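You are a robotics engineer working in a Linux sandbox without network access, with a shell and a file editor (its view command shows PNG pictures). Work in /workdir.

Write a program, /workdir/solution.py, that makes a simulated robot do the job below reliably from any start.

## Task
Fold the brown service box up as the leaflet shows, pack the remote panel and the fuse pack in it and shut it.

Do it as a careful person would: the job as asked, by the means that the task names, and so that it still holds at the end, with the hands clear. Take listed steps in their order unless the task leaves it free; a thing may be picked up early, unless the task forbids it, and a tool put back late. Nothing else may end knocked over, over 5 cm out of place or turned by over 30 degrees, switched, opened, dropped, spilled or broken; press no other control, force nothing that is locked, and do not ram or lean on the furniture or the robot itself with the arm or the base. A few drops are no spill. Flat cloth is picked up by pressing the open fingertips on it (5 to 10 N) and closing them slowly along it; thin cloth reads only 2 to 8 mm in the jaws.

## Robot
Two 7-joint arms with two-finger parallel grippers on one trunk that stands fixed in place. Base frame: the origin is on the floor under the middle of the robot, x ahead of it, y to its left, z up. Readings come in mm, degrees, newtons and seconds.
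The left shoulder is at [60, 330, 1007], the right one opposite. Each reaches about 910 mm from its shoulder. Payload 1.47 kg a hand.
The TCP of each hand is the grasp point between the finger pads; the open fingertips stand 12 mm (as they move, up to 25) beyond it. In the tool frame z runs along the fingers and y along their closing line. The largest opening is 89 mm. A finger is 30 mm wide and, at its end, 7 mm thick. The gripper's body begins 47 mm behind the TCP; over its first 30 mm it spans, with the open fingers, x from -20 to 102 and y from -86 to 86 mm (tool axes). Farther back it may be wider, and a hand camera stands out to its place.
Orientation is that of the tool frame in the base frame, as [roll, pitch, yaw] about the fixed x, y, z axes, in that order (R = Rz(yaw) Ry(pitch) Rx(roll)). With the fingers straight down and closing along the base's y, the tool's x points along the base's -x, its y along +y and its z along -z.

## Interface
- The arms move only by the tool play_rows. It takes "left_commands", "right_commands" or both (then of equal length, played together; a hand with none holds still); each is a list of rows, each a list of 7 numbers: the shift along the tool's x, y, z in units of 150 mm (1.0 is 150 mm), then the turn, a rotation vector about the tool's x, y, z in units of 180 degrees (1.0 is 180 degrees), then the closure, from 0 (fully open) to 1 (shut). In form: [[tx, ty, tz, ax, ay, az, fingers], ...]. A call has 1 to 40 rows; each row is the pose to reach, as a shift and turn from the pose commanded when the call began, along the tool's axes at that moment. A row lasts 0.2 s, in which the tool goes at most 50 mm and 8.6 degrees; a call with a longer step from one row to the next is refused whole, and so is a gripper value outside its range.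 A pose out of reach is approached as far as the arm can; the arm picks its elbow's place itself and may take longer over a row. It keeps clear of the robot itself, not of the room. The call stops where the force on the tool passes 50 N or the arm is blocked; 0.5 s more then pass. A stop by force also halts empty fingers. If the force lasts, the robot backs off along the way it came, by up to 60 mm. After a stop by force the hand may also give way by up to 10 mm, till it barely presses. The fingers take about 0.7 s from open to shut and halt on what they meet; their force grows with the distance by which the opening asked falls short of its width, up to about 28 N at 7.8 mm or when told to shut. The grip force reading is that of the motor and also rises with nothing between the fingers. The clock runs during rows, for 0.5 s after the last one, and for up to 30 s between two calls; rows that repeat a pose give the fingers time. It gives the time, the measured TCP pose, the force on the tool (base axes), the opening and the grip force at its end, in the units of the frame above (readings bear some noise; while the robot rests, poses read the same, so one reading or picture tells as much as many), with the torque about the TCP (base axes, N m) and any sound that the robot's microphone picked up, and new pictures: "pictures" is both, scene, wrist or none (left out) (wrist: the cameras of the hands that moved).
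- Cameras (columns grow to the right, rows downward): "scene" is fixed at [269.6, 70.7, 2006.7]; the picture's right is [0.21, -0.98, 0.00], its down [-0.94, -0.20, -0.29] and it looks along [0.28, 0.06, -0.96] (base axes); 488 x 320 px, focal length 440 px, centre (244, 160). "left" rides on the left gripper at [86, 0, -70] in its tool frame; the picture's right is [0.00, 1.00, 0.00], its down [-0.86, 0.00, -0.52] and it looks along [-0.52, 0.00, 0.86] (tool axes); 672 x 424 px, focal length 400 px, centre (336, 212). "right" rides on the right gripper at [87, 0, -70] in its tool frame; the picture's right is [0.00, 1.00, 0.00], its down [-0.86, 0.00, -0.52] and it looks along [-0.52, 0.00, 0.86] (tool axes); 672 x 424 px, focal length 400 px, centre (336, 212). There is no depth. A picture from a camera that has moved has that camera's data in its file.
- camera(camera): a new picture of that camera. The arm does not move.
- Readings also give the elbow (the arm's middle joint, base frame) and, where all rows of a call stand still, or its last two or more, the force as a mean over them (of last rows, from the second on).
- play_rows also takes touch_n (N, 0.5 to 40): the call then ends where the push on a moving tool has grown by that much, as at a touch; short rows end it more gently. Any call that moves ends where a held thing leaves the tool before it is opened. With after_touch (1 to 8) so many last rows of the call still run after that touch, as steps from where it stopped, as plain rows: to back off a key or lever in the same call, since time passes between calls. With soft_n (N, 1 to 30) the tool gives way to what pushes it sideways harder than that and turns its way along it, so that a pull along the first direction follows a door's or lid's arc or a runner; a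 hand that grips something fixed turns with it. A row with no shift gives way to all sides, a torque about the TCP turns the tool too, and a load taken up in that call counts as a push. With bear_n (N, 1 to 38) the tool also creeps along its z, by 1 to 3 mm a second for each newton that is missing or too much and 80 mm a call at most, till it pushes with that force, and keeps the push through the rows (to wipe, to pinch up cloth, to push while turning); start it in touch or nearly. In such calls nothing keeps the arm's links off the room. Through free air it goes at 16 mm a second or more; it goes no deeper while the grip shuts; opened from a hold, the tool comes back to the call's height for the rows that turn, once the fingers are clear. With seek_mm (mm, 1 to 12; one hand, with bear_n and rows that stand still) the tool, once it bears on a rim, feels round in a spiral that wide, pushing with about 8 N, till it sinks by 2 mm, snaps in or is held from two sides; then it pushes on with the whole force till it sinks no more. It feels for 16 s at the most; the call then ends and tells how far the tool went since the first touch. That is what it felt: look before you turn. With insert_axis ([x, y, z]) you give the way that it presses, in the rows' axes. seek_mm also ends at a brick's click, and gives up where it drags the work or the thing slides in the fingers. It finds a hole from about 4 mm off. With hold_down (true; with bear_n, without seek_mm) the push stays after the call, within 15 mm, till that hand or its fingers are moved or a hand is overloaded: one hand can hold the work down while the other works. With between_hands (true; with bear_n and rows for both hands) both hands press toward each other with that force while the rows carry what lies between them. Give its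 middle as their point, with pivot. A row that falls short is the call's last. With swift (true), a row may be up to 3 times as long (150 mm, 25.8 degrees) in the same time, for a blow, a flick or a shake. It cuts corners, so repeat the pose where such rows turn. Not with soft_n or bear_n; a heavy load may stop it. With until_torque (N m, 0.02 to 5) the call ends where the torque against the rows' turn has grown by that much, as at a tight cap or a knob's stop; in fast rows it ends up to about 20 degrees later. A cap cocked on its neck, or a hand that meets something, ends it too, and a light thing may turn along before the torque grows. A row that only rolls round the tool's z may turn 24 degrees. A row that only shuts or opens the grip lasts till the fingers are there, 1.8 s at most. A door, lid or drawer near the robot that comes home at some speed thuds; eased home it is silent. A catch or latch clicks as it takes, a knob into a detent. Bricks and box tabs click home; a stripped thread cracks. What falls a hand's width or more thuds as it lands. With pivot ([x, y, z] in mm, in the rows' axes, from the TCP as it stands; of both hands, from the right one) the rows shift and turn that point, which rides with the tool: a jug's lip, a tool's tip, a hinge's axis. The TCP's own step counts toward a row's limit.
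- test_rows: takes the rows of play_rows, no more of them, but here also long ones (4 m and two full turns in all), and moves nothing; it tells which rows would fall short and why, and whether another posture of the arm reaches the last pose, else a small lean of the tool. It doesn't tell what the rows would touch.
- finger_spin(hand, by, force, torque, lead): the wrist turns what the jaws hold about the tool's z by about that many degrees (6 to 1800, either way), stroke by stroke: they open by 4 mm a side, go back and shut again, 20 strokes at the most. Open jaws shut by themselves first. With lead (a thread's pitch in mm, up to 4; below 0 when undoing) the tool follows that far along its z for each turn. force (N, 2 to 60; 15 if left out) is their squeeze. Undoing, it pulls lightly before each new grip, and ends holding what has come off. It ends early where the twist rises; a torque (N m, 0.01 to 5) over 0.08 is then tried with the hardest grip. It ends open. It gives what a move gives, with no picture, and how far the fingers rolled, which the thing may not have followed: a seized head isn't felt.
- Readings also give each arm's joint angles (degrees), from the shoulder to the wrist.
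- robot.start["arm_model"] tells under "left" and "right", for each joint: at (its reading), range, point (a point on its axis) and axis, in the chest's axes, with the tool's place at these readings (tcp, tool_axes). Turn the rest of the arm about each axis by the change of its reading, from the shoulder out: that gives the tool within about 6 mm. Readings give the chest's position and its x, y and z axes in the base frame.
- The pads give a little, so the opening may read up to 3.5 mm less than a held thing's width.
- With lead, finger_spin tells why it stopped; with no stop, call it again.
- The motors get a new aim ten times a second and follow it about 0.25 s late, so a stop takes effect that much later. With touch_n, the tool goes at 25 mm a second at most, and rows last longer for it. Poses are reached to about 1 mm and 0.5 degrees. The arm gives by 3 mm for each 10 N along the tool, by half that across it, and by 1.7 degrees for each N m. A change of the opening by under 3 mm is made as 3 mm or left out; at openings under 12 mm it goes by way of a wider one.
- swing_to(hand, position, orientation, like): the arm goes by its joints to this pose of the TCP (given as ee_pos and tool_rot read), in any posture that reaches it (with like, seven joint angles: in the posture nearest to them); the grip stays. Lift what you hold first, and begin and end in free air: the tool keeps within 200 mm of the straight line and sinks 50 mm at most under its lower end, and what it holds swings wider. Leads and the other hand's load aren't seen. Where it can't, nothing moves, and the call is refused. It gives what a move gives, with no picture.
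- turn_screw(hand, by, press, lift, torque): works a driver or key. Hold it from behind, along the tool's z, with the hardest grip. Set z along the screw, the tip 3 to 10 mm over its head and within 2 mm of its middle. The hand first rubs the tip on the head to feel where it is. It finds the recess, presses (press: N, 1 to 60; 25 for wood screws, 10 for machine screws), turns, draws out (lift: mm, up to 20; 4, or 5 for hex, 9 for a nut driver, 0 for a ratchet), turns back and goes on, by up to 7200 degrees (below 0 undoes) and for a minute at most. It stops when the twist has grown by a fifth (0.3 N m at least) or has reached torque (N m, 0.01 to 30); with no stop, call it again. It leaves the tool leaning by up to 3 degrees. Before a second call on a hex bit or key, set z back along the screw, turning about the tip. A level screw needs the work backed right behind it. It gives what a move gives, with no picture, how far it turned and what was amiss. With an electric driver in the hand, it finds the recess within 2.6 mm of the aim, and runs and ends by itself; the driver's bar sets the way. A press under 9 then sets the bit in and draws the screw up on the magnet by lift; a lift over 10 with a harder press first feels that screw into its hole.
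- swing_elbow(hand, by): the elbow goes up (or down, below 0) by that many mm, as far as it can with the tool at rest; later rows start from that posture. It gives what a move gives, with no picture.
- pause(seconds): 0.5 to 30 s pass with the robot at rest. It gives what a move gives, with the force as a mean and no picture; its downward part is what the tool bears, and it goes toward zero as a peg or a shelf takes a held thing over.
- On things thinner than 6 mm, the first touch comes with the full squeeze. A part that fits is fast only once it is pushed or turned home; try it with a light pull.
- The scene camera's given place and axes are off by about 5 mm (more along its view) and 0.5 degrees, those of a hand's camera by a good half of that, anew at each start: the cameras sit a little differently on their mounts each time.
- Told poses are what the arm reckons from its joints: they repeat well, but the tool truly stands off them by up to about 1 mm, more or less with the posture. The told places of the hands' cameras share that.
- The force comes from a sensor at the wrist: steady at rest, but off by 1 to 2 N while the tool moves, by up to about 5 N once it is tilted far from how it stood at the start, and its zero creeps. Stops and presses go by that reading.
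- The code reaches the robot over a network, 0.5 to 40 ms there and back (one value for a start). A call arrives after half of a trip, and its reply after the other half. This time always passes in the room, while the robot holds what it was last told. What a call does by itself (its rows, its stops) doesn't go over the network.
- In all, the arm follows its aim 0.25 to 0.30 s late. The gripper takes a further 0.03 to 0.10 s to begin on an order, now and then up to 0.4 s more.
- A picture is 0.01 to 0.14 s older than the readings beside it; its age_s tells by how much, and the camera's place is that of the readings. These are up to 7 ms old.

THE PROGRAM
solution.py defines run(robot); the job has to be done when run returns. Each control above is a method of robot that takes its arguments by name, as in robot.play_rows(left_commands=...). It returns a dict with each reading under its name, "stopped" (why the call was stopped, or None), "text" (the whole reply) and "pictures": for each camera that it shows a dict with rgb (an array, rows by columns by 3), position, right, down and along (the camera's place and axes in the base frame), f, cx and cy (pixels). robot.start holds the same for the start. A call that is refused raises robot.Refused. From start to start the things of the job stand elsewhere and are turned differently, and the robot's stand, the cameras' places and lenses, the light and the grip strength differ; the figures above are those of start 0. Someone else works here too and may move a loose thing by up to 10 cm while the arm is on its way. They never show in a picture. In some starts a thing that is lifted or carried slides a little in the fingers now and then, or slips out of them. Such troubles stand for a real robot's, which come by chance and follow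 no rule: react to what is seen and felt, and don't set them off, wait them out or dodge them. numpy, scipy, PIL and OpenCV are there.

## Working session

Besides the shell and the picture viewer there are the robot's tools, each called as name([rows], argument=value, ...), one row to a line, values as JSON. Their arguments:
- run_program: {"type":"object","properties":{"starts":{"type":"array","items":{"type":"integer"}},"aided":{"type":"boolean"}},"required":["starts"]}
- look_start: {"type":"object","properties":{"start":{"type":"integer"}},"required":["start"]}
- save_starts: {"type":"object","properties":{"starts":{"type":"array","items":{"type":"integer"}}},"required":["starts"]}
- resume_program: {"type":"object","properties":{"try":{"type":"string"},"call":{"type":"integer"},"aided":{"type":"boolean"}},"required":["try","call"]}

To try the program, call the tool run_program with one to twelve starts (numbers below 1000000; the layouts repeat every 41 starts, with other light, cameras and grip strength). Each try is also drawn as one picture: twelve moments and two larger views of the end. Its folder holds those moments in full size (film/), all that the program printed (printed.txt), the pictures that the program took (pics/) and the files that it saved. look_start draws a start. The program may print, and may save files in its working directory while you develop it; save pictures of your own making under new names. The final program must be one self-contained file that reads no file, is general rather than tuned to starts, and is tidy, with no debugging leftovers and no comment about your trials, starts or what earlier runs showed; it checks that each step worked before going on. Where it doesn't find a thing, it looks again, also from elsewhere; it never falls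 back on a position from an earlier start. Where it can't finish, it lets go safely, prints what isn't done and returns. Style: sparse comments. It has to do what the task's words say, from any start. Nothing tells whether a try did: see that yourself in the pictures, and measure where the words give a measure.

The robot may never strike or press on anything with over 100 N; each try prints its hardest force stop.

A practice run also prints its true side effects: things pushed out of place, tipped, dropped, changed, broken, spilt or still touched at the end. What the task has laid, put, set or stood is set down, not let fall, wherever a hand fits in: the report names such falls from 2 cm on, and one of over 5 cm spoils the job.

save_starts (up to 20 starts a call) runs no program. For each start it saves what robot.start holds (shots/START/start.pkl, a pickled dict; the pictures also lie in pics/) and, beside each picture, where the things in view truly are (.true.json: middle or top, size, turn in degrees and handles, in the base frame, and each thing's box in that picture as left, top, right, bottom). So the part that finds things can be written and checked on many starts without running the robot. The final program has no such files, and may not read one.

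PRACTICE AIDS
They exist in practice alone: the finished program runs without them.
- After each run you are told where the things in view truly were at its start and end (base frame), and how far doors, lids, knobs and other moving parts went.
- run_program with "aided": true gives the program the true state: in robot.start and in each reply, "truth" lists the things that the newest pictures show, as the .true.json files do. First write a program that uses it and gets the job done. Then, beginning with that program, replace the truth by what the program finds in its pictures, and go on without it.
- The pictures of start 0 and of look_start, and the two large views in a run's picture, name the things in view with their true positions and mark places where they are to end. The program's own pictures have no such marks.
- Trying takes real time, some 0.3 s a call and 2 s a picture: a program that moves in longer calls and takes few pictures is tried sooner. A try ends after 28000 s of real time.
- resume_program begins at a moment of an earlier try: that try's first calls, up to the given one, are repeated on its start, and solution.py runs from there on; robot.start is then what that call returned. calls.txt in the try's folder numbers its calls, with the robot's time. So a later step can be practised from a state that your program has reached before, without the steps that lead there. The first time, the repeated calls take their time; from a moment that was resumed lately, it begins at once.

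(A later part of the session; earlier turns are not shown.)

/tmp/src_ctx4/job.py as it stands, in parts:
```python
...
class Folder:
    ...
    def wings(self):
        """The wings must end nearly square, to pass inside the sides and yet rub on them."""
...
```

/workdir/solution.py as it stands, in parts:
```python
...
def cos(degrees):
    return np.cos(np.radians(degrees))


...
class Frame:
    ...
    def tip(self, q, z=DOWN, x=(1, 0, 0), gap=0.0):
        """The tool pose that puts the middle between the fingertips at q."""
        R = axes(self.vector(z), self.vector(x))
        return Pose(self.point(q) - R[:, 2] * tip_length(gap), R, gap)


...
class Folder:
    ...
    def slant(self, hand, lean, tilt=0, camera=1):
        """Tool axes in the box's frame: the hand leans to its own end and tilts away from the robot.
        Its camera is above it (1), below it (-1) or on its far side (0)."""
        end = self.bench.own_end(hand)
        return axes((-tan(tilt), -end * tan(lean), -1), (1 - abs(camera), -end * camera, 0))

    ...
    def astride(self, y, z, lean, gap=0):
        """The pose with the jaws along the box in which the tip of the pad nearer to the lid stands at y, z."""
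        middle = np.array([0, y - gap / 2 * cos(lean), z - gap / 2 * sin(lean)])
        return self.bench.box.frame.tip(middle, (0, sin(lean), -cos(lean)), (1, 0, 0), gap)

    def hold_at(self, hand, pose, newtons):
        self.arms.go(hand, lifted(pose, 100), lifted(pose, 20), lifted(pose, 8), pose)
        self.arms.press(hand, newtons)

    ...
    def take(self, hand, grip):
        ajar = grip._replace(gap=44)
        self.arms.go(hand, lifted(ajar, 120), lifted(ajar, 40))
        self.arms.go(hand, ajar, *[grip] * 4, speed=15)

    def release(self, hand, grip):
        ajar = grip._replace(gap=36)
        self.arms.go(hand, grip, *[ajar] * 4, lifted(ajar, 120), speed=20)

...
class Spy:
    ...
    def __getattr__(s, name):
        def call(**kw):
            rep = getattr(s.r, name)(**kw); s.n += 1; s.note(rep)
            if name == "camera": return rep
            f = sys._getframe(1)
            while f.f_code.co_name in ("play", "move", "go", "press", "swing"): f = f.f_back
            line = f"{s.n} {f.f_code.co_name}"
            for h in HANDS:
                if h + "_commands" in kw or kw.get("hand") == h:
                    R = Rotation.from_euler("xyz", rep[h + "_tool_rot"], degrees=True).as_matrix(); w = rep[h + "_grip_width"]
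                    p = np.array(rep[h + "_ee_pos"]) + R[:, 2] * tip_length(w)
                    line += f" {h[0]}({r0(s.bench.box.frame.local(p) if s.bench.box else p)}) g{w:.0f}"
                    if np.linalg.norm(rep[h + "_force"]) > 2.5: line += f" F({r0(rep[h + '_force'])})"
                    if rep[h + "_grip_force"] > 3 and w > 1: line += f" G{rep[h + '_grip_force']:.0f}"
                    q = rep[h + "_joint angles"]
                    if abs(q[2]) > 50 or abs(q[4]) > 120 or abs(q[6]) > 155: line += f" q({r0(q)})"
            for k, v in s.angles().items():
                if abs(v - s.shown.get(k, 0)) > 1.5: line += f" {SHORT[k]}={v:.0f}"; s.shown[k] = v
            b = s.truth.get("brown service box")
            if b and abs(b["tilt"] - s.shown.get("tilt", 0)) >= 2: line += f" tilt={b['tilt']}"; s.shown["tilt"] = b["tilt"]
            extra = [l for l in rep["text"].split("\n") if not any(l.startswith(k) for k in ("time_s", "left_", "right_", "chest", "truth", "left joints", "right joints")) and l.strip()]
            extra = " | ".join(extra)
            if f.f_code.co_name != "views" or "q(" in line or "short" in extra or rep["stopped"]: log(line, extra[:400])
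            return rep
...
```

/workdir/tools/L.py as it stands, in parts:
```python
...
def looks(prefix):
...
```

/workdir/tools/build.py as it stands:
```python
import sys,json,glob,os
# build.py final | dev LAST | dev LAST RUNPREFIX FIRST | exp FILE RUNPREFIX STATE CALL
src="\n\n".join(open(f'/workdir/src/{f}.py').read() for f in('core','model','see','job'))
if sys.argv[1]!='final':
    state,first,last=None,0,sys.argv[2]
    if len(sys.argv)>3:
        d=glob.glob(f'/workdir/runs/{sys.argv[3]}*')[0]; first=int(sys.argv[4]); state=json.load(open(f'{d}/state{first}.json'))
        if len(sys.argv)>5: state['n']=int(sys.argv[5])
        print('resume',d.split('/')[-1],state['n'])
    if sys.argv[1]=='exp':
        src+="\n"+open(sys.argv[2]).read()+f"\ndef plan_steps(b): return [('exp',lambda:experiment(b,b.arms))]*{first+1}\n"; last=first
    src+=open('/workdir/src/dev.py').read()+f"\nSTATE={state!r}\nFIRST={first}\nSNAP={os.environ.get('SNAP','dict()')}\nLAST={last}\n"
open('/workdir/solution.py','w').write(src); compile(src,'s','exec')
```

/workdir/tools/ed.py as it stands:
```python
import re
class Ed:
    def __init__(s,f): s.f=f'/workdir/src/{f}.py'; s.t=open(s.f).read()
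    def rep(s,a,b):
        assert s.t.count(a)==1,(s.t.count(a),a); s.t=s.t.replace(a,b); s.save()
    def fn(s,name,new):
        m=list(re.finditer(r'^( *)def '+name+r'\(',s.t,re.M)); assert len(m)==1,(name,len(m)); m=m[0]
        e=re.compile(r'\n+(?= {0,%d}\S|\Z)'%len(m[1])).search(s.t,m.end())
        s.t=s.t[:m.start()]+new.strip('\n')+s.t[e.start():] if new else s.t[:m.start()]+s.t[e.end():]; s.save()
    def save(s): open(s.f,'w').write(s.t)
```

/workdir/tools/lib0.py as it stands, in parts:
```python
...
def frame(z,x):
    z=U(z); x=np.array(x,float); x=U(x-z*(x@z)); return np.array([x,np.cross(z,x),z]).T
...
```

```bash
cd /workdir && cat > tools/ang.py <<'E'
import sys,glob,pickle,json
# ang.py RUN name...: true angles at each look
names={"Fs":"far side","Ns":"near side","Fbe":"far back ear","Nbe":"near back ear","Fw":"far wing","Nw":"near wing","bw":"back wall","lid":"lid"}
for d in sorted(glob.glob(f'/workdir/runs/{sys.argv[1]}*')):
    L=pickle.load(open(d+'/looks.pkl','rb'))
    ends={}
    for k in (7,8,9,10,11,12,13,14,16):
        try: ends[k]=json.load(open(f'{d}/state{k}.json'))['n']
        except: pass
    out=[]
    for k,n in ends.items():
        l=[x for x in L if x['n'][-1][1]<=n]
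        if l: out.append(f"{k-1}:"+"/".join(f"{l[-1]['angles'].get(names[a],-1):.1f}" for a in sys.argv[2:]))
    print(d[-11:],*out)
E
python3 tools/ang.py 060 Fs Ns; python3 tools/ang.py 054 Fs Ns;  python3 tools/ang.py 060 Fbe Nbe; tools/lg 060_start41 10 10 | cut -c1-170
```

```text
060_start41 6:67.7/69.8 7:64.1/66.5 8:65.1/67.6 9:65.0/70.2 10:90.8/91.5 11:90.7/90.7 12:90.7/90.7 13:90.7/90.5 15:90.7/89.7
060_start47 6:67.7/70.1 7:63.7/67.0 8:65.2/66.7 9:65.2/70.6 10:90.4/90.9 11:90.4/90.8 12:90.4/90.8 13:90.4/90.4 15:90.2/89.8
060_start60 6:65.7/69.6 7:63.1/66.8 8:63.4/67.0 9:63.3/70.1 10:90.4/90.4 11:90.4/90.3 12:90.3/90.3 13:90.3/90.3 15:89.5/90.2
060_start62 6:67.1/70.2 7:64.2/66.5 8:64.7/67.3 9:64.7/70.6 10:89.8/90.7 11:89.7/90.4 12:89.7/90.4 13:89.7/90.3 15:89.7/89.7
060_start75 6:68.7/69.5 7:65.7/65.9 8:66.3/66.8 9:66.3/69.9 10:90.6/91.5 11:90.5/90.7 12:90.5/90.7 13:90.5/90.6 15:90.0/90.2
060_start76 6:67.3/70.3 7:64.4/66.8 8:64.9/67.1 9:64.9/70.7 10:89.9/91.0 11:89.9/90.9 12:89.9/90.9 13:89.9/90.8 15:89.5/89.8
060_start77 6:66.5/69.3 7:63.4/65.8 8:64.4/66.7 9:64.4/69.7 10:89.8/90.5 11:89.8/90.3 12:89.7/90.2 13:89.7/90.2 15:88.7/89.6
060_start95 6:66.3/69.9 7:63.6/66.5 8:63.5/66.9 9:63.5/70.4 10:88.9/89.0 11:88.8/89.6 12:88.8/89.6 13:88.8/89.8 15:88.8/89.4
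054_start49 6:66.1/69.6 7:63.5/66.2 8:63.7/66.1 9:63.7/70.1 10:90.9/91.3 11:89.2/88.6 12:89.1/88.6 13:89.1/89.6 15:89.1/88.9
054_start50 6:68.3/71.5 7:64.9/67.8 8:65.8/68.1 9:65.8/71.9 10:90.2/91.1 11:90.1/89.6 12:90.1/89.6 13:90.1/89.7 15:89.8/89.5
054_start54 6:66.9/69.2 7:64.2/66.1 8:64.1/66.3 9:64.1/69.7 10:88.9/89.0 11:88.6/88.6 12:88.6/88.6 13:88.6/89.8 15:88.6/89.2
054_start66 6:68.1/71.0 7:65.2/67.4 8:65.4/67.5 9:65.4/71.5 10:90.9/91.6 11:89.8/89.5 12:89.8/89.5 13:89.8/90.2 15:89.8/90.1
054_start70 6:67.9/69.3 7:65.1/66.0 8:65.0/66.0 9:65.0/69.8 10:89.8/90.0 11:88.5/88.5 12:88.5/88.5 13:88.5/90.0 15:88.5/89.9
060_start41 6:0.0/-1.1 7:0.0/-1.1 8:89.9/88.6 9:89.7/88.5 10:90.0/88.8 11:88.7/87.7 12:88.7/87.7 13:88.7/87.7 15:88.7/87.7
060_start47 6:0.0/-1.1 7:0.0/-1.1 8:88.5/88.5 9:88.4/88.4 10:88.7/88.6 11:87.6/87.6 12:87.6/87.6 13:87.6/87.6 15:87.6/87.6
060_start60 6:0.0/-1.2 7:0.0/-1.2 8:87.6/87.7 9:87.4/87.6 10:87.8/87.9 11:86.8/86.9 12:86.8/86.9 13:86.8/86.9 15:86.8/86.9
060_start62 6:-0.0/-1.4 7:-0.0/-1.4 8:88.0/88.5 9:87.9/88.4 10:88.2/88.6 11:87.1/87.5 12:87.1/87.5 13:87.1/87.5 15:87.1/87.5
060_start75 6:0.0/-1.3 7:0.0/-1.3 8:89.1/88.1 9:88.9/88.0 10:89.3/88.2 11:88.1/87.2 12:88.1/87.2 13:88.1/87.2 15:88.1/87.2
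060_start76 6:-0.4/-1.0 7:-0.4/-1.0 8:87.9/88.8 9:87.7/88.7 10:88.0/88.9 11:87.0/87.9 12:87.0/87.9 13:87.0/87.9 15:87.0/87.8
060_start77 6:0.0/-1.2 7:0.0/-1.2 8:87.7/88.9 9:87.5/88.8 10:87.8/89.0 11:86.8/87.8 12:86.8/87.8 13:86.8/87.8 15:86.8/87.8
060_start95 6:-0.0/-1.1 7:-0.0/-1.1 8:87.5/88.0 9:87.3/87.9 10:87.7/88.1 11:86.5/87.0 12:86.5/87.0 13:86.5/87.0 15:86.5/87.0
== 10 roll it over the ears (call 140)
141 stand_sides l(10 88 76) g89 
142 stand_sides l(1 81 46) g91 F(0 -0 4) Ns=86 Nbe=94 Fs=81 Fbe=97 
143 stand_sides l(-1 82 39) g92 F(0 0 4) Ns=92 Nfe=88 Fs=89 
144 roll_front r(0 -189 44) g0 Fs=92 Ffe=88 
145 roll_front r(2 -69 11) g30 F(-2 -5 7) G5 Nfe=90 Nbe=93 fw=90 wt=98 iw=54 Ffe=90 Fbe=95 
146 roll_front l(-3 80 37) g91 Nbe=95 Fbe=98 
147 lock_tabs r(2 -75 10) g17 F(1 -3 2) G7 fw=89 wt=75 iw=95 
148 lock_tabs r(-1 -77 8) g10 F(-0 -4 4) G10 wt=69 iw=109 
149 lock_tabs r(-1 -77 3) g10 G8 wt=79 iw=101 heard: click, click
150 lock_tabs r(0 -77 67) g24 
151 lock_tabs r(-0 -75 52) g0 F(-1 -0 3) Nbe=97 
152 lock_tabs r(0 -74 52) g0 F(-2 0 12) fw=90 wt=81 iw=98 
153 let_go l(-3 81 125) g89 r(-1 -76 136) g0 Nbe=89 Fbe=90 
  LOOK 156 True q=0.91 at 499.4 -31.2 -6.4 err -0.6 0.8 -0.4  fw=86/90 Fs=88/91 Ns=89/92
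```

```bash
cd /workdir && tools/lg 060_start75 15 16 | cut -c1-170 | head -60
```

```text
== 15 pack the remote panel and the fuse pack (call 211)
  LOOK 213 True q=0.95 at 576.3 -24.2 3.5 err 0.3 -0.2 0.5  bw=17/19 lid=3/-0 flap=57/64 Fw=84/87 Nw=83/87
222 pick r(94 -455 34) g72 
223 pick r(94 -455 8) g72 
224 pick r(96 -455 16) g50 G28 
  LOOK 227 True q=0.98 at 575.8 -24.2 3.4 err -0.2 -0.2 0.4 edge 470/4.7 
229 carry r(33 2 37) g50 G27 
230 carry r(34 2 7) g50 G27 TOUCH@3
231 carry r(33 1 139) g59 Fs=90 
  LOOK 234 True q=0.93 at 577.8 -24.4 3.8 err -0.2 0.6 -0.2  bw=17/19 lid=3/-1 flap=57/64 Fw=84/87 Nw=83/87
243 pick r(51 -337 34) g68 
244 pick r(51 -336 8) g68 
245 pick r(52 -336 16) g45 G21 
  LOOK 248 True q=0.97 at 577.5 -25.1 3.7 err -0.5 -0.1 -0.3 edge 470/4.7 
250 carry r(-34 0 37) g45 G21 
251 carry r(-34 1 8) g45 G22 TOUCH@3
252 carry r(-35 -1 140) g55 
  LOOK 256 True q=0.94 at 576.8 -24.8 3.6 err -0.2 0.2 -0.4  bw=17/19 lid=3/-1 flap=57/64 Fw=84/87 Nw=83/87
== 16 shut the lid (call 257)
258 take r(-82 5 62) g43 
259 take r(-83 5 21) g3 G25 
260 drag r(-127 14 20) g3 G25 
261 release r(-127 15 141) g36 
  LOOK 263 True q=0.91 at 530.3 -24.1 -0.8 err -0.7 0.9 0.2  bw=17/19 lid=2/-1 flap=57/64 Fw=83/87 Nw=85/86
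267 shut l(0 274 24) g0 
268 ease l(-1 9 114) g0 Nbe=99 bw=91 lid=51 Fbe=99 iw=98 
269 shut r(-1 -108 83) g0 Nbe=94 Fbe=95 
270 ease l(-1 -7 91) g0 Ns=89 lid=70 
271 shut l(-1 -13 79) g0 r(-1 -100 64) g0 bw=88 lid=82 flap=94 
272 ease l(-1 -15 68) g0 lid=89 flap=90 
273 shut l(-1 -18 60) g0 bw=90 lid=92 flap=88 
274 shut l(-1 -16 69) g0 
  LOOK 277 True q=0.96 at 531.3 -23.6 -0.7 err 0.3 0.4 -0.7  bw=90/90 lid=86/92 flap=70/88 Fw=85/88 Nw=80/88
```

```bash
cd /workdir/tools && python3 - <<'E'
from ed import Ed
e=Ed('job')
e.fn('on_side','''
    def on_side(self, hand, frame, s=0, y=5, **slant):
        """The pose with upright jaws astride a side that stands, above any item that may lie in the box."""
        angles, R = self.bench.box.angles, self.slant(hand, 15, **slant)
        s = s or (-1 if angles["near side"] > 40 else 1)
        x = 81.5 + 33 * cos(angles["far side" if s > 0 else "near side"])
        return frame.tip((s * x, y, 33 if angles["flap"] else 20), R[:, 2], R[:, 0])
''')
e.rep('''    def pry_back_wall(self):
''','''    def spread_sides(self):
        """Sides that lean inwards would stop the wings."""
        hand = self.bench.front_hand
        for s in (1, -1):
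            grip = self.on_side(hand, self.bench.box.frame, s, -10, tilt=4 * s)
            self.take(hand, grip)
            self.release(hand, grip)

    def pry_back_wall(self):
''')
e.rep('''            self.hold_at(helper, self.astride(-74, 59, 55), 12)
''','''            self.spread_sides()
            self.hold_at(helper, self.astride(-74, 59, 55), 12)
''')
E
cd .. && python3 tools/build.py dev 16 060_start41 16 && sed -i 's/abs(v - s.shown.get(k, 0)) > 1.5: line += f" {SHORT\[k\]}={v:.0f}"/abs(v - s.shown.get(k, 0)) > 0.3: line += f" {SHORT[k]}={v:.1f}"/' solution.py
```

```text
resume 060_start41 262
```

resume_program(try="060_start41", call=262, aided=true)

```text
start 41: the program ran to its end; ended at 682 s after 23 calls; force stops 0; side effects: none; picture: runs/062_start41/film.png
truly, at the start (base frame, mm): brown service box middle [672.0, 291.0, 741.0], turned -3.0 degrees; remote panel middle [628.0, -204.0, 751.0], turned -92.0 degrees; brown service box inside top [672.0, 293.0, 743.0], turned -3.0 degrees; fuse pack middle [709.0, -59.0, 752.0], turned 168.0 degrees; brown service box left side middle [566.0, 296.0, 741.0], turned to -0.0 degrees (shut 90.0, open 0.0); brown service box left front ear middle [561.0, 189.0, 741.0], turned to -0.0 degrees (shut 90.0, open 0.0); brown service box left back ear middle [572.0, 402.0, 741.0], turned to 0.0 degrees (shut 90.0, open 0.0); brown service box front wall middle [667.0, 185.0, 741.0], turned to -0.0 degrees (shut 90.0, open 0.0); brown service box wall top middle [666.0, 157.0, 741.0], turned to -0.0 degrees (shut 90.0, open 0.0); brown service box back wall middle [678.0, 397.0, 741.0], turned to -0.0 degrees (shut 90.0, open 0.0); brown service box inner wall middle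 [664.0, 129.0, 741.0], turned to 0.0 degrees (shut 90.0, open 0.0); brown service box left lid wing middle [587.0, 506.0, 741.0], turned to 0.0 degrees (shut 90.0, open 0.0); brown service box lid middle [683.0, 498.0, 741.0], turned to 0.0 degrees (shut 90.0, open 0.0); brown service box right side middle [778.0, 286.0, 741.0], turned to -0.0 degrees (shut 90.0, open 0.0); brown service box right front ear middle [773.0, 178.0, 741.0], turned to -0.0 degrees (shut 90.0, open 0.0)
truly, at the end (base frame, mm): brown service box wall top middle [557.0, -109.0, 791.0], turned to 81.1 degrees (shut 90.0, open 0.0); brown service box front wall middle [557.0, -112.0, 766.0], turned to 89.5 degrees (shut 90.0, open 0.0); brown service box inner wall middle [557.0, -105.0, 767.0], turned to 98.0 degrees (shut 90.0, open 0.0); brown service box lid flap middle [557.0, -101.0, 765.0], turned to 87.3 degrees (shut 90.0, open 0.0); brown service box left side middle [480.0, -26.0, 766.0], turned to 89.5 degrees (shut 90.0, open 0.0); brown service box left lid wing middle [484.0, -23.0, 769.0], turned to 87.8 degrees (shut 90.0, open 0.0); brown service box back wall middle [566.0, 51.0, 766.0], turned to 89.3 degrees (shut 90.0, open 0.0); brown service box lid middle [561.0, -25.0, 788.0], turned to 92.8 degrees (shut 90.0, open 0.0); brown service box right side middle [643.0, -35.0, 766.0], turned to 89.5 degrees (shut 90.0, open 0.0)
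truly, parts that move: brown service box left side turns from 90 (shut) to 0 (open) degrees: -0 at the start, -0 to 89.7 on the way, 89.5 at the end; brown service box left front ear turns from 90 (shut) to 0 (open) degrees: -0 at the start, -0 to 90 on the way, 89.6 at the end; brown service box left back ear turns from 90 (shut) to 0 (open) degrees: 0 at the start, 0 to 92.1 on the way, 92.1 at the end; brown service box front wall turns from 90 (shut) to 0 (open) degrees: -0 at the start, -0 to 89.5 on the way, 89.5 at the end; brown service box wall top turns from 90 (shut) to 0 (open) degrees: -0 at the start, -0 to 81.1 on the way, 81.1 at the end; brown service box back wall turns from 90 (shut) to 0 (open) degrees: -0 at the start, -0 to 90.5 on the way, 89.3 at the end; brown service box inner wall turns from 90 (shut) to 0 (open) degrees: 0 at the start, 0 to 98 on the way, 98 at the end; brown service box left lid wing turns from 90 (shut) to 0 (open) degrees: 0 at the start, 0 to 87.8 on the way, 87.8 at the end
```

```bash
cd /workdir && tools/lg 062 | cut -c1-220
```

```text
== 16 shut the lid (call 262)
263 take r(82 -11 76) g44 flap=63.4 Nw=86.0 Fw=86.1 lid=-0.4 wt=81.0 fw=89.5 iw=98.0 Nfe=89.6 Ffe=89.6 bw=18.6 Nbe=87.7 Fbe=88.7 Fs=90.7 Ns=89.7 
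264 take r(82 -10 34) g3 G17 Ffe=89.9 Fs=88.5 
265 release r(82 -11 154) g36 bw=18.3 
266 take r(-83 -11 75) g44 
267 take r(-83 -10 34) g3 G17 Nfe=89.9 Ns=88.6 
268 release r(-83 -11 154) g36 bw=18.0 
271 shut l(2 274 24) g0 lid=-1.0 
272 ease l(0 90 59) g0 lid=4.7 bw=89.6 Nbe=89.6 Fbe=89.6 
273 shut l(-0 121 152) g0 bw=76.4 
274 ease l(-1 5 117) g0 lid=50.9 bw=90.5 Nbe=90.1 Fbe=90.1 
275 shut r(0 -108 85) g0 
276 ease l(-0 -10 91) g0 Nw=87.0 Fw=87.0 lid=70.7 
277 shut l(-0 -14 78) g0 r(-0 -101 65) g0 flap=91.7 lid=83.9 bw=86.7 
278 ease l(-1 -15 68) g0 F(-0 0 3) flap=89.4 Nw=87.6 Fw=87.6 lid=89.5 Nfe=89.6 Ffe=89.6 bw=87.2 
279 shut l(-0 -17 60) g0 F(-0 1 3) flap=87.3 lid=92.8 bw=89.3 Fs=89.5 Ns=89.5 
280 shut l(-1 -16 69) g0 
  LOOK 284 True q=0.99 at 560.0 -30.0 -3.3 err -1.0 1.0 -0.3  bw=89/89 lid=87/93 flap=68/87 Fw=86/88 Nw=80/88
== 17 END (call 285)
```

```bash
cd /workdir && tools/lg 060_start77 15 15 | cut -c1-200; tools/lg 060_start47 1 1 | cut -c1-200; grep -l "carry.*left the tool\|pick.*left the tool" runs/*/log.txt
```

```text
== 15 pack the remote panel and the fuse pack (call 214)
  LOOK 216 True q=0.91 at 477.9 -62.8 -4.6 err 0.9 0.2 -0.6  bw=19/19 lid=0/-0 flap=59/65 Fw=87/90 Nw=82/86
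226 pick r(66 596 35) g72 
227 pick r(67 595 9) g72 
228 pick r(67 595 16) g50 G21 
  LOOK 231 True q=0.99 at 477.0 -62.3 -4.4 err -0.0 0.7 -0.4 edge 331/-5.9 
233 carry r(63 547 36) g42 stopped in row 4 (right hand): the held thing left the tool; the commanded pose is now the measured one
234 carry r(63 546 169) g58 
  LOOK 237 True q=0.92 at 478.0 -63.4 -4.7 err 1.0 -0.4 -0.7  bw=19/19 lid=0/-0 flap=61/65 Fw=86/90 Nw=82/86
246 pick r(67 594 35) g72 
247 pick r(68 594 9) g72 
248 pick r(69 594 16) g50 G22 
  LOOK 251 True q=0.98 at 477.5 -63.2 -4.6 err 0.5 -0.2 -0.6 edge 322/-7.0 
253 carry r(34 -2 37) g50 G21 
254 carry r(34 -2 8) g50 G22 TOUCH@3
255 carry r(33 -2 140) g59 
  LOOK 258 True q=0.87 at 478.9 -63.2 -4.7 err 0.9 -0.2 -0.7  bw=19/19 lid=0/-0 flap=61/65 Fw=86/90 Nw=82/86
268 pick r(32 475 36) g68 
269 pick r(29 473 9) g68 
270 pick r(32 473 17) g45 G18 
  LOOK 273 True q=0.99 at 477.8 -63.1 -4.5 err -0.2 -0.1 -0.5 edge 322/-7.1 
275 carry r(-35 -1 37) g45 G18 
276 carry r(-34 -1 8) g45 G18 TOUCH@3
277 carry r(-35 -0 141) g55 
  LOOK 280 True q=0.84 at 478.1 -63.4 -4.6 err 1.1 -0.4 -0.6  bw=20/19 lid=-1/-0 flap=60/65 Fw=86/90 Nw=82/86
== 1 make room (call 6)
14 pick r(-113 370 36) g72 
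15 pick r(-114 370 9) g72 
16 pick r(-113 370 16) g50 G25 
17 carry r(-163 495 34) g50 G25 
18 carry r(-162 494 4) g50 G25 TOUCH@3
19 carry r(-163 494 137) g59 
26 pick r(-178 239 35) g68 
27 pick r(-178 239 9) g68 
28 pick r(-177 239 16) g38 
29 pick r(-178 239 99) g68 
38 pick r(-172 325 36) g68 
39 pick r(-172 326 9) g68 
40 pick r(-171 326 17) g45 G24 
41 carry r(-274 556 35) g45 G23 
42 carry r(-274 555 6) g45 G24 TOUCH@3
43 carry r(-275 555 139) g55 
runs/048_start25/log.txt
runs/054_start54/log.txt
runs/060_start77/log.txt
```

```bash
cd /workdir
cp -r src src_bak_062 && python3 tools/build.py dev 99
```

```text
(no output)
```

run_program(starts=[83,84,86,87,89,92,94,97,99,100,102,105], aided=true)

```text
start 83: the program ran to its end; ended at 779 s after 299 calls; force stops 0; side effects: none; picture: runs/063_start83/film.png
truly, at the start (base frame, mm): brown service box middle [579.0, 244.0, 741.0], turned 167.0 degrees; remote panel middle [720.0, -93.0, 751.0], turned 113.0 degrees; brown service box inside top [579.0, 243.0, 743.0], turned 167.0 degrees; fuse pack middle [763.0, -191.0, 752.0], turned 123.0 degrees; brown service box right back ear middle [452.0, 165.0, 741.0], turned to 0.0 degrees (shut 90.0, open 0.0); brown service box right side middle [476.0, 268.0, 741.0], turned to -0.0 degrees (shut 90.0, open 0.0); brown service box right lid wing middle [438.0, 61.0, 741.0], turned to 0.0 degrees (shut 90.0, open 0.0); brown service box right front ear middle [500.0, 373.0, 741.0], turned to -0.0 degrees (shut 90.0, open 0.0); brown service box back wall middle [555.0, 141.0, 741.0], turned to -0.0 degrees (shut 90.0, open 0.0); brown service box lid middle [533.0, 42.0, 741.0], turned to 0.0 degrees (shut 90.0, open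 0.0); brown service box front wall middle [603.0, 348.0, 741.0], turned to -0.0 degrees (shut 90.0, open 0.0); brown service box wall top middle [609.0, 375.0, 741.0], turned to -0.0 degrees (shut 90.0, open 0.0); brown service box inner wall middle [615.0, 402.0, 741.0], turned to 0.0 degrees (shut 90.0, open 0.0); brown service box left back ear middle [659.0, 118.0, 741.0], turned to 0.0 degrees (shut 90.0, open 0.0); brown service box left side middle [682.0, 221.0, 741.0], turned to -0.0 degrees (shut 90.0, open 0.0); brown service box lid flap middle [511.0, -52.0, 741.0], turned to 0.0 degrees (shut 90.0, open 0.0)
truly, at the end (base frame, mm): brown service box wall top middle [482.0, 40.0, 791.0], turned to 82.3 degrees (shut 90.0, open 0.0); brown service box front wall middle [481.0, 43.0, 766.0], turned to 89.5 degrees (shut 90.0, open 0.0); brown service box inner wall middle [482.0, 36.0, 767.0], turned to 96.8 degrees (shut 90.0, open 0.0); brown service box lid flap middle [482.0, 32.0, 764.0], turned to 87.7 degrees (shut 90.0, open 0.0); brown service box left side middle [571.0, -30.0, 766.0], turned to 89.6 degrees (shut 90.0, open 0.0); brown service box left lid wing middle [567.0, -33.0, 768.0], turned to 87.9 degrees (shut 90.0, open 0.0); brown service box back wall middle [498.0, -120.0, 766.0], turned to 89.9 degrees (shut 90.0, open 0.0); brown service box lid middle [490.0, -43.0, 787.0], turned to 92.5 degrees (shut 90.0, open 0.0); brown service box right lid wing middle [412.0, -49.0, 768.0], turned to 87.9 degrees (shut 90.0, open 0.0); brown service box right side middle [408.0, -47.0, 766.0], turned to 89.6 degrees (shut 90.0, open 0.0); box leaflet middle [908.0, 130.0, 873.0], turned -77.0 degrees
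truly, parts that move: brown service box right back ear turns from 90 (shut) to 0 (open) degrees: 0 at the start, -3.7 to 160.6 on the way, 92.9 at the end; brown service box right side turns from 90 (shut) to 0 (open) degrees: -0 at the start, -2.4 to 136.6 on the way, 89.6 at the end; brown service box right lid wing turns from 90 (shut) to 0 (open) degrees: 0 at the start, 0 to 167.9 on the way, 87.9 at the end; brown service box right front ear turns from 90 (shut) to 0 (open) degrees: -0 at the start, -3.7 to 157.9 on the way, 89.6 at the end; brown service box back wall turns from 90 (shut) to 0 (open) degrees: -0 at the start, -0.3 to 90.5 on the way, 89.9 at the end; brown service box lid turns from 90 (shut) to 0 (open) degrees: 0 at the start, -2.8 to 92.5 on the way, 92.5 at the end; brown service box front wall turns from 90 (shut) to 0 (open) degrees: -0 at the start, -0 to 90.5 on the way, 89.5 at the end; brown service box wall top turns from 90 (shut) to 0 (open) degrees: -0 at the start, -0 to 96.4 on the way, 82.3 at the end

start 84: the program ran to its end; ended at 805 s after 317 calls; force stops 0; side effects: none; picture: runs/063_start84/film.png
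truly, at the start (base frame, mm): brown service box middle [571.0, 145.0, 741.0], turned 124.0 degrees; remote panel middle [496.0, -325.0, 751.0], turned -48.0 degrees; brown service box inside top [570.0, 144.0, 743.0], turned 124.0 degrees; fuse pack middle [651.0, -345.0, 752.0], turned 171.0 degrees; brown service box back wall middle [483.0, 86.0, 741.0], turned to -0.0 degrees (shut 90.0, open 0.0); brown service box right back ear middle [425.0, 174.0, 741.0], turned to 0.0 degrees (shut 90.0, open 0.0); brown service box lid middle [399.0, 30.0, 741.0], turned to -0.0 degrees (shut 90.0, open 0.0); brown service box right lid wing middle [343.0, 108.0, 741.0], turned to 0.0 degrees (shut 90.0, open 0.0); brown service box right side middle [512.0, 233.0, 741.0], turned to 0.0 degrees (shut 90.0, open 0.0); brown service box left back ear middle [542.0, -2.0, 741.0], turned to 0.0 degrees (shut 90.0, open 0.0); brown service box left lid wing middle [449.0, -52.0, 741.0], turned to 0.0 degrees (shut 90.0, open 0.0); brown service box lid flap middle [319.0, -24.0, 741.0], turned to -0.0 degrees (shut 90.0, open 0.0); brown service box left side middle [630.0, 56.0, 741.0], turned to -0.0 degrees (shut 90.0, open 0.0); brown service box front wall middle [660.0, 204.0, 741.0], turned to -0.0 degrees (shut 90.0, open 0.0); brown service box right front ear middle [602.0, 292.0, 741.0], turned to -0.0 degrees (shut 90.0, open 0.0); brown service box wall top middle [683.0, 219.0, 741.0], turned to -0.0 degrees (shut 90.0, open 0.0)
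truly, at the end (base frame, mm): brown service box wall top middle [486.0, 14.0, 791.0], turned to 81.4 degrees (shut 90.0, open 0.0); brown service box front wall middle [486.0, 17.0, 766.0], turned to 89.5 degrees (shut 90.0, open 0.0); brown service box inner wall middle [485.0, 10.0, 767.0], turned to 97.6 degrees (shut 90.0, open 0.0); brown service box lid flap middle [485.0, 7.0, 764.0], turned to 87.6 degrees (shut 90.0, open 0.0); brown service box left side middle [560.0, -72.0, 766.0], turned to 89.6 degrees (shut 90.0, open 0.0); brown service box left lid wing middle [556.0, -74.0, 768.0], turned to 87.9 degrees (shut 90.0, open 0.0); brown service box back wall middle [471.0, -146.0, 766.0], turned to 89.8 degrees (shut 90.0, open 0.0); brown service box lid middle [478.0, -69.0, 787.0], turned to 92.6 degrees (shut 90.0, open 0.0); box leaflet middle [841.0, -28.0, 873.0], turned -102.0 degrees; brown service box right side middle [397.0, -57.0, 766.0], turned to 89.6 degrees (shut 90.0, open 0.0)
truly, parts that move: brown service box back wall turns from 90 (shut) to 0 (open) degrees: -0 at the start, -0.2 to 90.5 on the way, 89.8 at the end; brown service box right back ear turns from 90 (shut) to 0 (open) degrees: 0 at the start, -3 to 161.2 on the way, 90.1 at the end; brown service box lid turns from 90 (shut) to 0 (open) degrees: -0 at the start, -2.7 to 92.6 on the way, 92.6 at the end; brown service box right lid wing turns from 90 (shut) to 0 (open) degrees: 0 at the start, 0 to 172 on the way, 91.7 at the end; brown service box right side turns from 90 (shut) to 0 (open) degrees: 0 at the start, -2.9 to 136.3 on the way, 89.6 at the end; brown service box left back ear turns from 90 (shut) to 0 (open) degrees: 0 at the start, 0 to 160.6 on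 the way, 92.7 at the end; brown service box left lid wing turns from 90 (shut) to 0 (open) degrees: 0 at the start, 0 to 165.6 on the way, 87.9 at the end; brown service box lid flap turns from 90 (shut) to 0 (open) degrees: -0 at the start, -0.1 to 124.8 on the way, 87.6 at the end

start 86: the program ran to its end; ended at 758 s after 296 calls; force stops 0; side effects: none; picture: runs/063_start86/film.png
truly, at the start (base frame, mm): brown service box middle [610.0, 245.0, 741.0], turned 6.0 degrees; remote panel middle [637.0, -42.0, 751.0], turned 18.0 degrees; brown service box inside top [610.0, 246.0, 743.0], turned 6.0 degrees; fuse pack middle [637.0, -169.0, 752.0], turned -40.0 degrees; brown service box left back ear middle [493.0, 338.0, 741.0], turned to 0.0 degrees (shut 90.0, open 0.0); brown service box left side middle [505.0, 233.0, 741.0], turned to -0.0 degrees (shut 90.0, open 0.0); brown service box left lid wing middle [491.0, 443.0, 741.0], turned to 0.0 degrees (shut 90.0, open 0.0); brown service box back wall middle [598.0, 350.0, 741.0], turned to -0.0 degrees (shut 90.0, open 0.0); brown service box lid middle [587.0, 451.0, 741.0], turned to 0.0 degrees (shut 90.0, open 0.0); brown service box left front ear middle [517.0, 126.0, 741.0], turned to -0.0 degrees (shut 90.0, open 0.0); brown service box lid flap middle [576.0, 546.0, 741.0], turned to 0.0 degrees (shut 90.0, open 0.0); brown service box right back ear middle [704.0, 362.0, 741.0], turned to 0.0 degrees (shut 90.0, open 0.0); brown service box front wall middle [622.0, 139.0, 741.0], turned to -0.0 degrees (shut 90.0, open 0.0); brown service box right lid wing middle [682.0, 465.0, 741.0], turned to 0.0 degrees (shut 90.0, open 0.0); brown service box right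 side middle [716.0, 257.0, 741.0], turned to -0.0 degrees (shut 90.0, open 0.0); brown service box wall top middle [626.0, 111.0, 741.0], turned to -0.0 degrees (shut 90.0, open 0.0)
truly, at the end (base frame, mm): brown service box middle [525.0, -9.0, 741.0], turned -8.0 degrees; brown service box wall top middle [515.0, -87.0, 791.0], turned to 79.8 degrees (shut 90.0, open 0.0); brown service box front wall middle [515.0, -90.0, 766.0], turned to 89.5 degrees (shut 90.0, open 0.0); brown service box inner wall middle [516.0, -83.0, 768.0], turned to 99.2 degrees (shut 90.0, open 0.0); brown service box lid flap middle [516.0, -79.0, 766.0], turned to 87.4 degrees (shut 90.0, open 0.0); brown service box left back ear middle [482.0, 75.0, 766.0], turned to 91.8 degrees (shut 90.0, open 0.0); brown service box left lid wing middle [449.0, 4.0, 769.0], turned to 87.8 degrees (shut 90.0, open 0.0); brown service box left side middle [444.0, 2.0, 766.0], turned to 89.5 degrees (shut 90.0, open 0.0); brown service box back wall middle [536.0, 72.0, 766.0], turned to 89.1 degrees (shut 90.0, open 0.0); brown service box lid middle [526.0, -4.0, 788.0], turned to 92.7 degrees (shut 90.0, open 0.0); brown service box right side middle [606.0, -20.0, 766.0], turned to 89.5 degrees (shut 90.0, open 0.0)
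truly, parts that move: brown service box left back ear turns from 90 (shut) to 0 (open) degrees: 0 at the start, -3.4 to 160.6 on the way, 91.8 at the end; brown service box left side turns from 90 (shut) to 0 (open) degrees: -0 at the start, -3.3 to 136.5 on the way, 89.5 at the end; brown service box left lid wing turns from 90 (shut) to 0 (open) degrees: 0 at the start, 0 to 165.7 on the way, 87.8 at the end; brown service box back wall turns from 90 (shut) to 0 (open) degrees: -0 at the start, -0.3 to 90.5 on the way, 89.1 at the end; brown service box lid turns from 90 (shut) to 0 (open) degrees: 0 at the start, -2.7 to 92.7 on the way, 92.7 at the end; brown service box left front ear turns from 90 (shut) to 0 (open) degrees: -0 at the start, -3.4 to 159.9 on the way, 89.6 at the end; brown service box lid flap turns from 90 (shut) to 0 (open) degrees: 0 at the start, 0 to 125.1 on the way, 87.4 at the end; brown service box right back ear turns from 90 (shut) to 0 (open) degrees: 0 at the start, 0 to 160.1 on the way, 91.8 at the end

start 87: the program ran to its end; ended at 735 s after 296 calls; force stops 0; side effects: none; picture: runs/063_start87/film.png
truly, at the start (base frame, mm): brown service box middle [531.0, 207.0, 741.0], turned -22.0 degrees; remote panel middle [574.0, -144.0, 751.0], turned 80.0 degrees; brown service box inside top [531.0, 209.0, 743.0], turned -22.0 degrees; fuse pack middle [699.0, -72.0, 752.0], turned 73.0 degrees; brown service box left side middle [432.0, 246.0, 741.0], turned to -0.0 degrees (shut 90.0, open 0.0); brown service box left front ear middle [392.0, 146.0, 741.0], turned to -0.0 degrees (shut 90.0, open 0.0); brown service box left back ear middle [471.0, 344.0, 741.0], turned to 0.0 degrees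 (shut 90.0, open 0.0); brown service box front wall middle [491.0, 108.0, 741.0], turned to -0.0 degrees (shut 90.0, open 0.0); brown service box back wall middle [570.0, 306.0, 741.0], turned to -0.0 degrees (shut 90.0, open 0.0); brown service box wall top middle [481.0, 82.0, 741.0], turned to -0.0 degrees (shut 90.0, open 0.0); brown service box left lid wing middle [519.0, 438.0, 741.0], turned to 0.0 degrees (shut 90.0, open 0.0); brown service box inner wall middle [471.0, 57.0, 741.0], turned to 0.0 degrees (shut 90.0, open 0.0); brown service box lid middle [607.0, 400.0, 741.0], turned to 0.0 degrees (shut 90.0, open 0.0); brown service box right side middle [629.0, 168.0, 741.0], turned to -0.0 degrees (shut 90.0, open 0.0); brown service box right front ear middle [590.0, 68.0, 741.0], turned to -0.0 degrees (shut 90.0, open 0.0); brown service box right back ear middle [668.0, 266.0, 741.0], turned to 0.0 degrees (shut 90.0, open 0.0)
truly, at the end (base frame, mm): brown service box wall top middle [477.0, -8.0, 791.0], turned to 80.3 degrees (shut 90.0, open 0.0); brown service box front wall middle [477.0, -11.0, 766.0], turned to 89.5 degrees (shut 90.0, open 0.0); brown service box inner wall middle [477.0, -4.0, 767.0], turned to 98.8 degrees (shut 90.0, open 0.0); brown service box lid flap middle [477.0, 0.0, 764.0], turned to 86.4 degrees (shut 90.0, open 0.0); box leaflet middle [811.0, 207.0, 873.0], turned -105.0 degrees; brown service box right back ear middle [538.0, 146.0, 766.0], turned to 91.5 degrees (shut 90.0, open 0.0); brown service box right side middle [562.0, 67.0, 766.0], turned to 89.6 degrees (shut 90.0, open 0.0); brown service box right lid wing middle [558.0, 71.0, 768.0], turned to 87.9 degrees (shut 90.0, open 0.0); brown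 service box lid middle [481.0, 77.0, 787.0], turned to 93.6 degrees (shut 90.0, open 0.0); brown service box back wall middle [484.0, 153.0, 766.0], turned to 88.8 degrees (shut 90.0, open 0.0); brown service box left side middle [399.0, 75.0, 766.0], turned to 89.6 degrees (shut 90.0, open 0.0)
truly, parts that move: brown service box left side turns from 90 (shut) to 0 (open) degrees: -0 at the start, -4 to 136.3 on the way, 89.6 at the end; brown service box left front ear turns from 90 (shut) to 0 (open) degrees: -0 at the start, -3.2 to 160.6 on the way, 89.6 at the end; brown service box left back ear turns from 90 (shut) to 0 (open) degrees: 0 at the start, -3.2 to 160.4 on the way, 90.1 at the end; brown service box front wall turns from 90 (shut) to 0 (open) degrees: -0 at the start, -0 to 90.5 on the way, 89.5 at the end; brown service box back wall turns from 90 (shut) to 0 (open) degrees: -0 at the start, -0.4 to 90.5 on the way, 88.8 at the end; brown service box wall top turns from 90 (shut) to 0 (open) degrees: -0 at the start, -0 to 97.8 on the way, 80.3 at the end; brown service box left lid wing turns from 90 (shut) to 0 (open) degrees: 0 at the start, 0 to 165.7 on the way, 87.9 at the end; brown service box inner wall turns from 90 (shut) to 0 (open) degrees: 0 at the start, 0 to 103 on the way, 98.8 at the end

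start 89: the program ran to its end; ended at 723 s after 292 calls; force stops 0; side effects: none; picture: runs/063_start89/film.png
truly, at the start (base frame, mm): brown service box middle [482.0, 155.0, 741.0], turned -22.0 degrees; remote panel middle [427.0, -153.0, 751.0], turned 132.0 degrees; brown service box inside top [483.0, 156.0, 743.0], turned -22.0 degrees; fuse pack middle [576.0, -157.0, 752.0], turned -150.0 degrees; brown service box left side middle [384.0, 195.0, 741.0], turned to -0.0 degrees (shut 90.0, open 0.0); brown service box front wall middle [442.0, 56.0, 741.0], turned to -0.0 degrees (shut 90.0, open 0.0); brown service box left front ear middle [343.0, 96.0, 741.0], turned to -0.0 degrees (shut 90.0, open 0.0); brown service box wall top middle [431.0, 30.0, 741.0], turned to -0.0 degrees (shut 90.0, open 0.0); brown service box back wall middle [523.0, 253.0, 741.0], turned to -0.0 degrees (shut 90.0, open 0.0); brown service box left back ear middle [425.0, 293.0, 741.0], turned to 0.0 degrees (shut 90.0, open 0.0); brown service box right side middle [581.0, 114.0, 741.0], turned to -0.0 degrees (shut 90.0, open 0.0); brown service box inner wall middle [421.0, 5.0, 741.0], turned to 0.0 degrees (shut 90.0, open 0.0); brown service box right front ear middle [539.0, 15.0, 741.0], turned to -0.0 degrees (shut 90.0, open 0.0); brown service box right back ear middle [621.0, 212.0, 741.0], turned to 0.0 degrees (shut 90.0, open 0.0); brown service box lid middle [561.0, 346.0, 741.0], turned to 0.0 degrees (shut 90.0, open 0.0); brown service box left lid wing middle [474.0, 386.0, 741.0], turned to 0.0 degrees (shut 90.0, open 0.0)
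truly, at the end (base frame, mm): brown service box wall top middle [480.0, -23.0, 791.0], turned to 81.4 degrees (shut 90.0, open 0.0); brown service box front wall middle [479.0, -27.0, 766.0], turned to 89.5 degrees (shut 90.0, open 0.0); brown service box inner wall middle [480.0, -20.0, 767.0], turned to 97.7 degrees (shut 90.0, open 0.0); brown service box lid flap middle [480.0, -16.0, 764.0], turned to 87.3 degrees (shut 90.0, open 0.0); brown service box right back ear middle [540.0, 130.0, 766.0], turned to 92.3 degrees (shut 90.0, open 0.0); brown service box right side middle [564.0, 52.0, 766.0], turned to 89.6 degrees (shut 90.0, open 0.0); brown service box right lid wing middle [561.0, 55.0, 768.0], turned to 87.9 degrees (shut 90.0, open 0.0); brown service box lid middle [483.0, 60.0, 787.0], turned to 92.8 degrees (shut 90.0, open 0.0); brown service box back wall middle [486.0, 137.0, 766.0], turned to 89.5 degrees (shut 90.0, open 0.0); box leaflet middle [842.0, 23.0, 873.0], turned -99.0 degrees; brown service box left lid wing middle [406.0, 61.0, 768.0], turned to 88.8 degrees (shut 90.0, open 0.0); brown service box left side middle [401.0, 58.0, 766.0], turned to 89.6 degrees (shut 90.0, open 0.0)
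truly, parts that move: brown service box left side turns from 90 (shut) to 0 (open) degrees: -0 at the start, -2.7 to 136.1 on the way, 89.6 at the end; brown service box front wall turns from 90 (shut) to 0 (open) degrees: -0 at the start, -0 to 90.3 on the way, 89.5 at the end; brown service box left front ear turns from 90 (shut) to 0 (open) degrees: -0 at the start, -2.8 to 162.7 on the way, 89.6 at the end; brown service box wall top turns from 90 (shut) to 0 (open) degrees: -0 at the start, -0 to 97.7 on the way, 81.4 at the end; brown service box back wall turns from 90 (shut) to 0 (open) degrees: -0 at the start, -0.2 to 90.5 on the way, 89.5 at the end; brown service box left back ear turns from 90 (shut) to 0 (open) degrees: 0 at the start, -2.8 to 159.2 on the way, 92.3 at the end; brown service box right side turns from 90 (shut) to 0 (open) degrees: -0 at the start, -0 to 134 on the way, 89.6 at the end; brown service box inner wall turns from 90 (shut) to 0 (open) degrees: 0 at the start, 0 to 105.9 on the way, 97.7 at the end

start 92: the program ran to its end; ended at 732 s after 298 calls; force stops 0; side effects: none; picture: runs/063_start92/film.png
truly, at the start (base frame, mm): brown service box middle [496.0, 208.0, 741.0], turned 14.0 degrees; remote panel middle [544.0, -89.0, 751.0], turned 30.0 degrees; brown service box inside top [495.0, 209.0, 743.0], turned 14.0 degrees; fuse pack middle [684.0, -92.0, 752.0], turned -42.0 degrees; brown service box back wall middle [469.0, 311.0, 741.0], turned to -0.0 degrees (shut 90.0, open 0.0); brown service box lid middle [444.0, 409.0, 741.0], turned to 0.0 degrees (shut 90.0, open 0.0); brown service box right back ear middle [572.0, 337.0, 741.0], turned to 0.0 degrees (shut 90.0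, open 0.0); brown service box left back ear middle [367.0, 284.0, 741.0], turned to 0.0 degrees (shut 90.0, open 0.0); brown service box right lid wing middle [536.0, 436.0, 741.0], turned to 0.0 degrees (shut 90.0, open 0.0); brown service box left lid wing middle [350.0, 388.0, 741.0], turned to 0.0 degrees (shut 90.0, open 0.0); brown service box right side middle [599.0, 234.0, 741.0], turned to -0.0 degrees (shut 90.0, open 0.0); brown service box left side middle [393.0, 181.0, 741.0], turned to 0.0 degrees (shut 90.0, open 0.0); brown service box lid flap middle [420.0, 502.0, 741.0], turned to 0.0 degrees (shut 90.0, open 0.0); brown service box front wall middle [522.0, 105.0, 741.0], turned to -0.0 degrees (shut 90.0, open 0.0); brown service box right front ear middle [625.0, 130.0, 741.0], turned to -0.0 degrees (shut 90.0, open 0.0); brown service box left front ear middle [420.0, 77.0, 741.0], turned to -0.0 degrees (shut 90.0, open 0.0)
truly, at the end (base frame, mm): brown service box wall top middle [481.0, 0.0, 791.0], turned to 82.3 degrees (shut 90.0, open 0.0); brown service box front wall middle [481.0, -3.0, 766.0], turned to 89.5 degrees (shut 90.0, open 0.0); brown service box inner wall middle [481.0, 4.0, 767.0], turned to 96.8 degrees (shut 90.0, open 0.0); brown service box lid flap middle [481.0, 8.0, 764.0], turned to 87.3 degrees (shut 90.0, open 0.0); brown service box right side middle [562.0, 80.0, 766.0], turned to 89.6 degrees (shut 90.0, open 0.0); brown service box right lid wing middle [558.0, 83.0, 768.0], turned to 87.9 degrees (shut 90.0, open 0.0); brown service box back wall middle [480.0, 161.0, 766.0], turned to 89.6 degrees (shut 90.0, open 0.0); brown service box lid middle [480.0, 84.0, 787.0], turned to 92.9 degrees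 (shut 90.0, open 0.0); box leaflet middle [859.0, 276.0, 873.0], turned -105.0 degrees; brown service box left lid wing middle [403.0, 81.0, 768.0], turned to 87.9 degrees (shut 90.0, open 0.0); brown service box left side middle [399.0, 78.0, 766.0], turned to 89.6 degrees (shut 90.0, open 0.0)
truly, parts that move: brown service box back wall turns from 90 (shut) to 0 (open) degrees: -0 at the start, -0.3 to 90.5 on the way, 89.6 at the end; brown service box lid turns from 90 (shut) to 0 (open) degrees: 0 at the start, -2.7 to 92.9 on the way, 92.9 at the end; brown service box right back ear turns from 90 (shut) to 0 (open) degrees: 0 at the start, 0 to 159.8 on the way, 92.4 at the end; brown service box left back ear turns from 90 (shut) to 0 (open) degrees: 0 at the start, -4.5 to 163.4 on the way, 90.1 at the end; brown service box right lid wing turns from 90 (shut) to 0 (open) degrees: 0 at the start, 0 to 166.9 on the way, 87.9 at the end; brown service box left lid wing turns from 90 (shut) to 0 (open) degrees: 0 at the start, 0 to 168.3 on the way, 87.9 at the end; brown service box right side turns from 90 (shut) to 0 (open) degrees: -0 at the start, -0 to 124.8 on the way, 89.6 at the end; brown service box left side turns from 90 (shut) to 0 (open) degrees: 0 at the start, -0.4 to 137.1 on the way, 89.6 at the end

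start 94: the program ran to its end; ended at 775 s after 294 calls; force stops 0; side effects: none; picture: runs/063_start94/film.png
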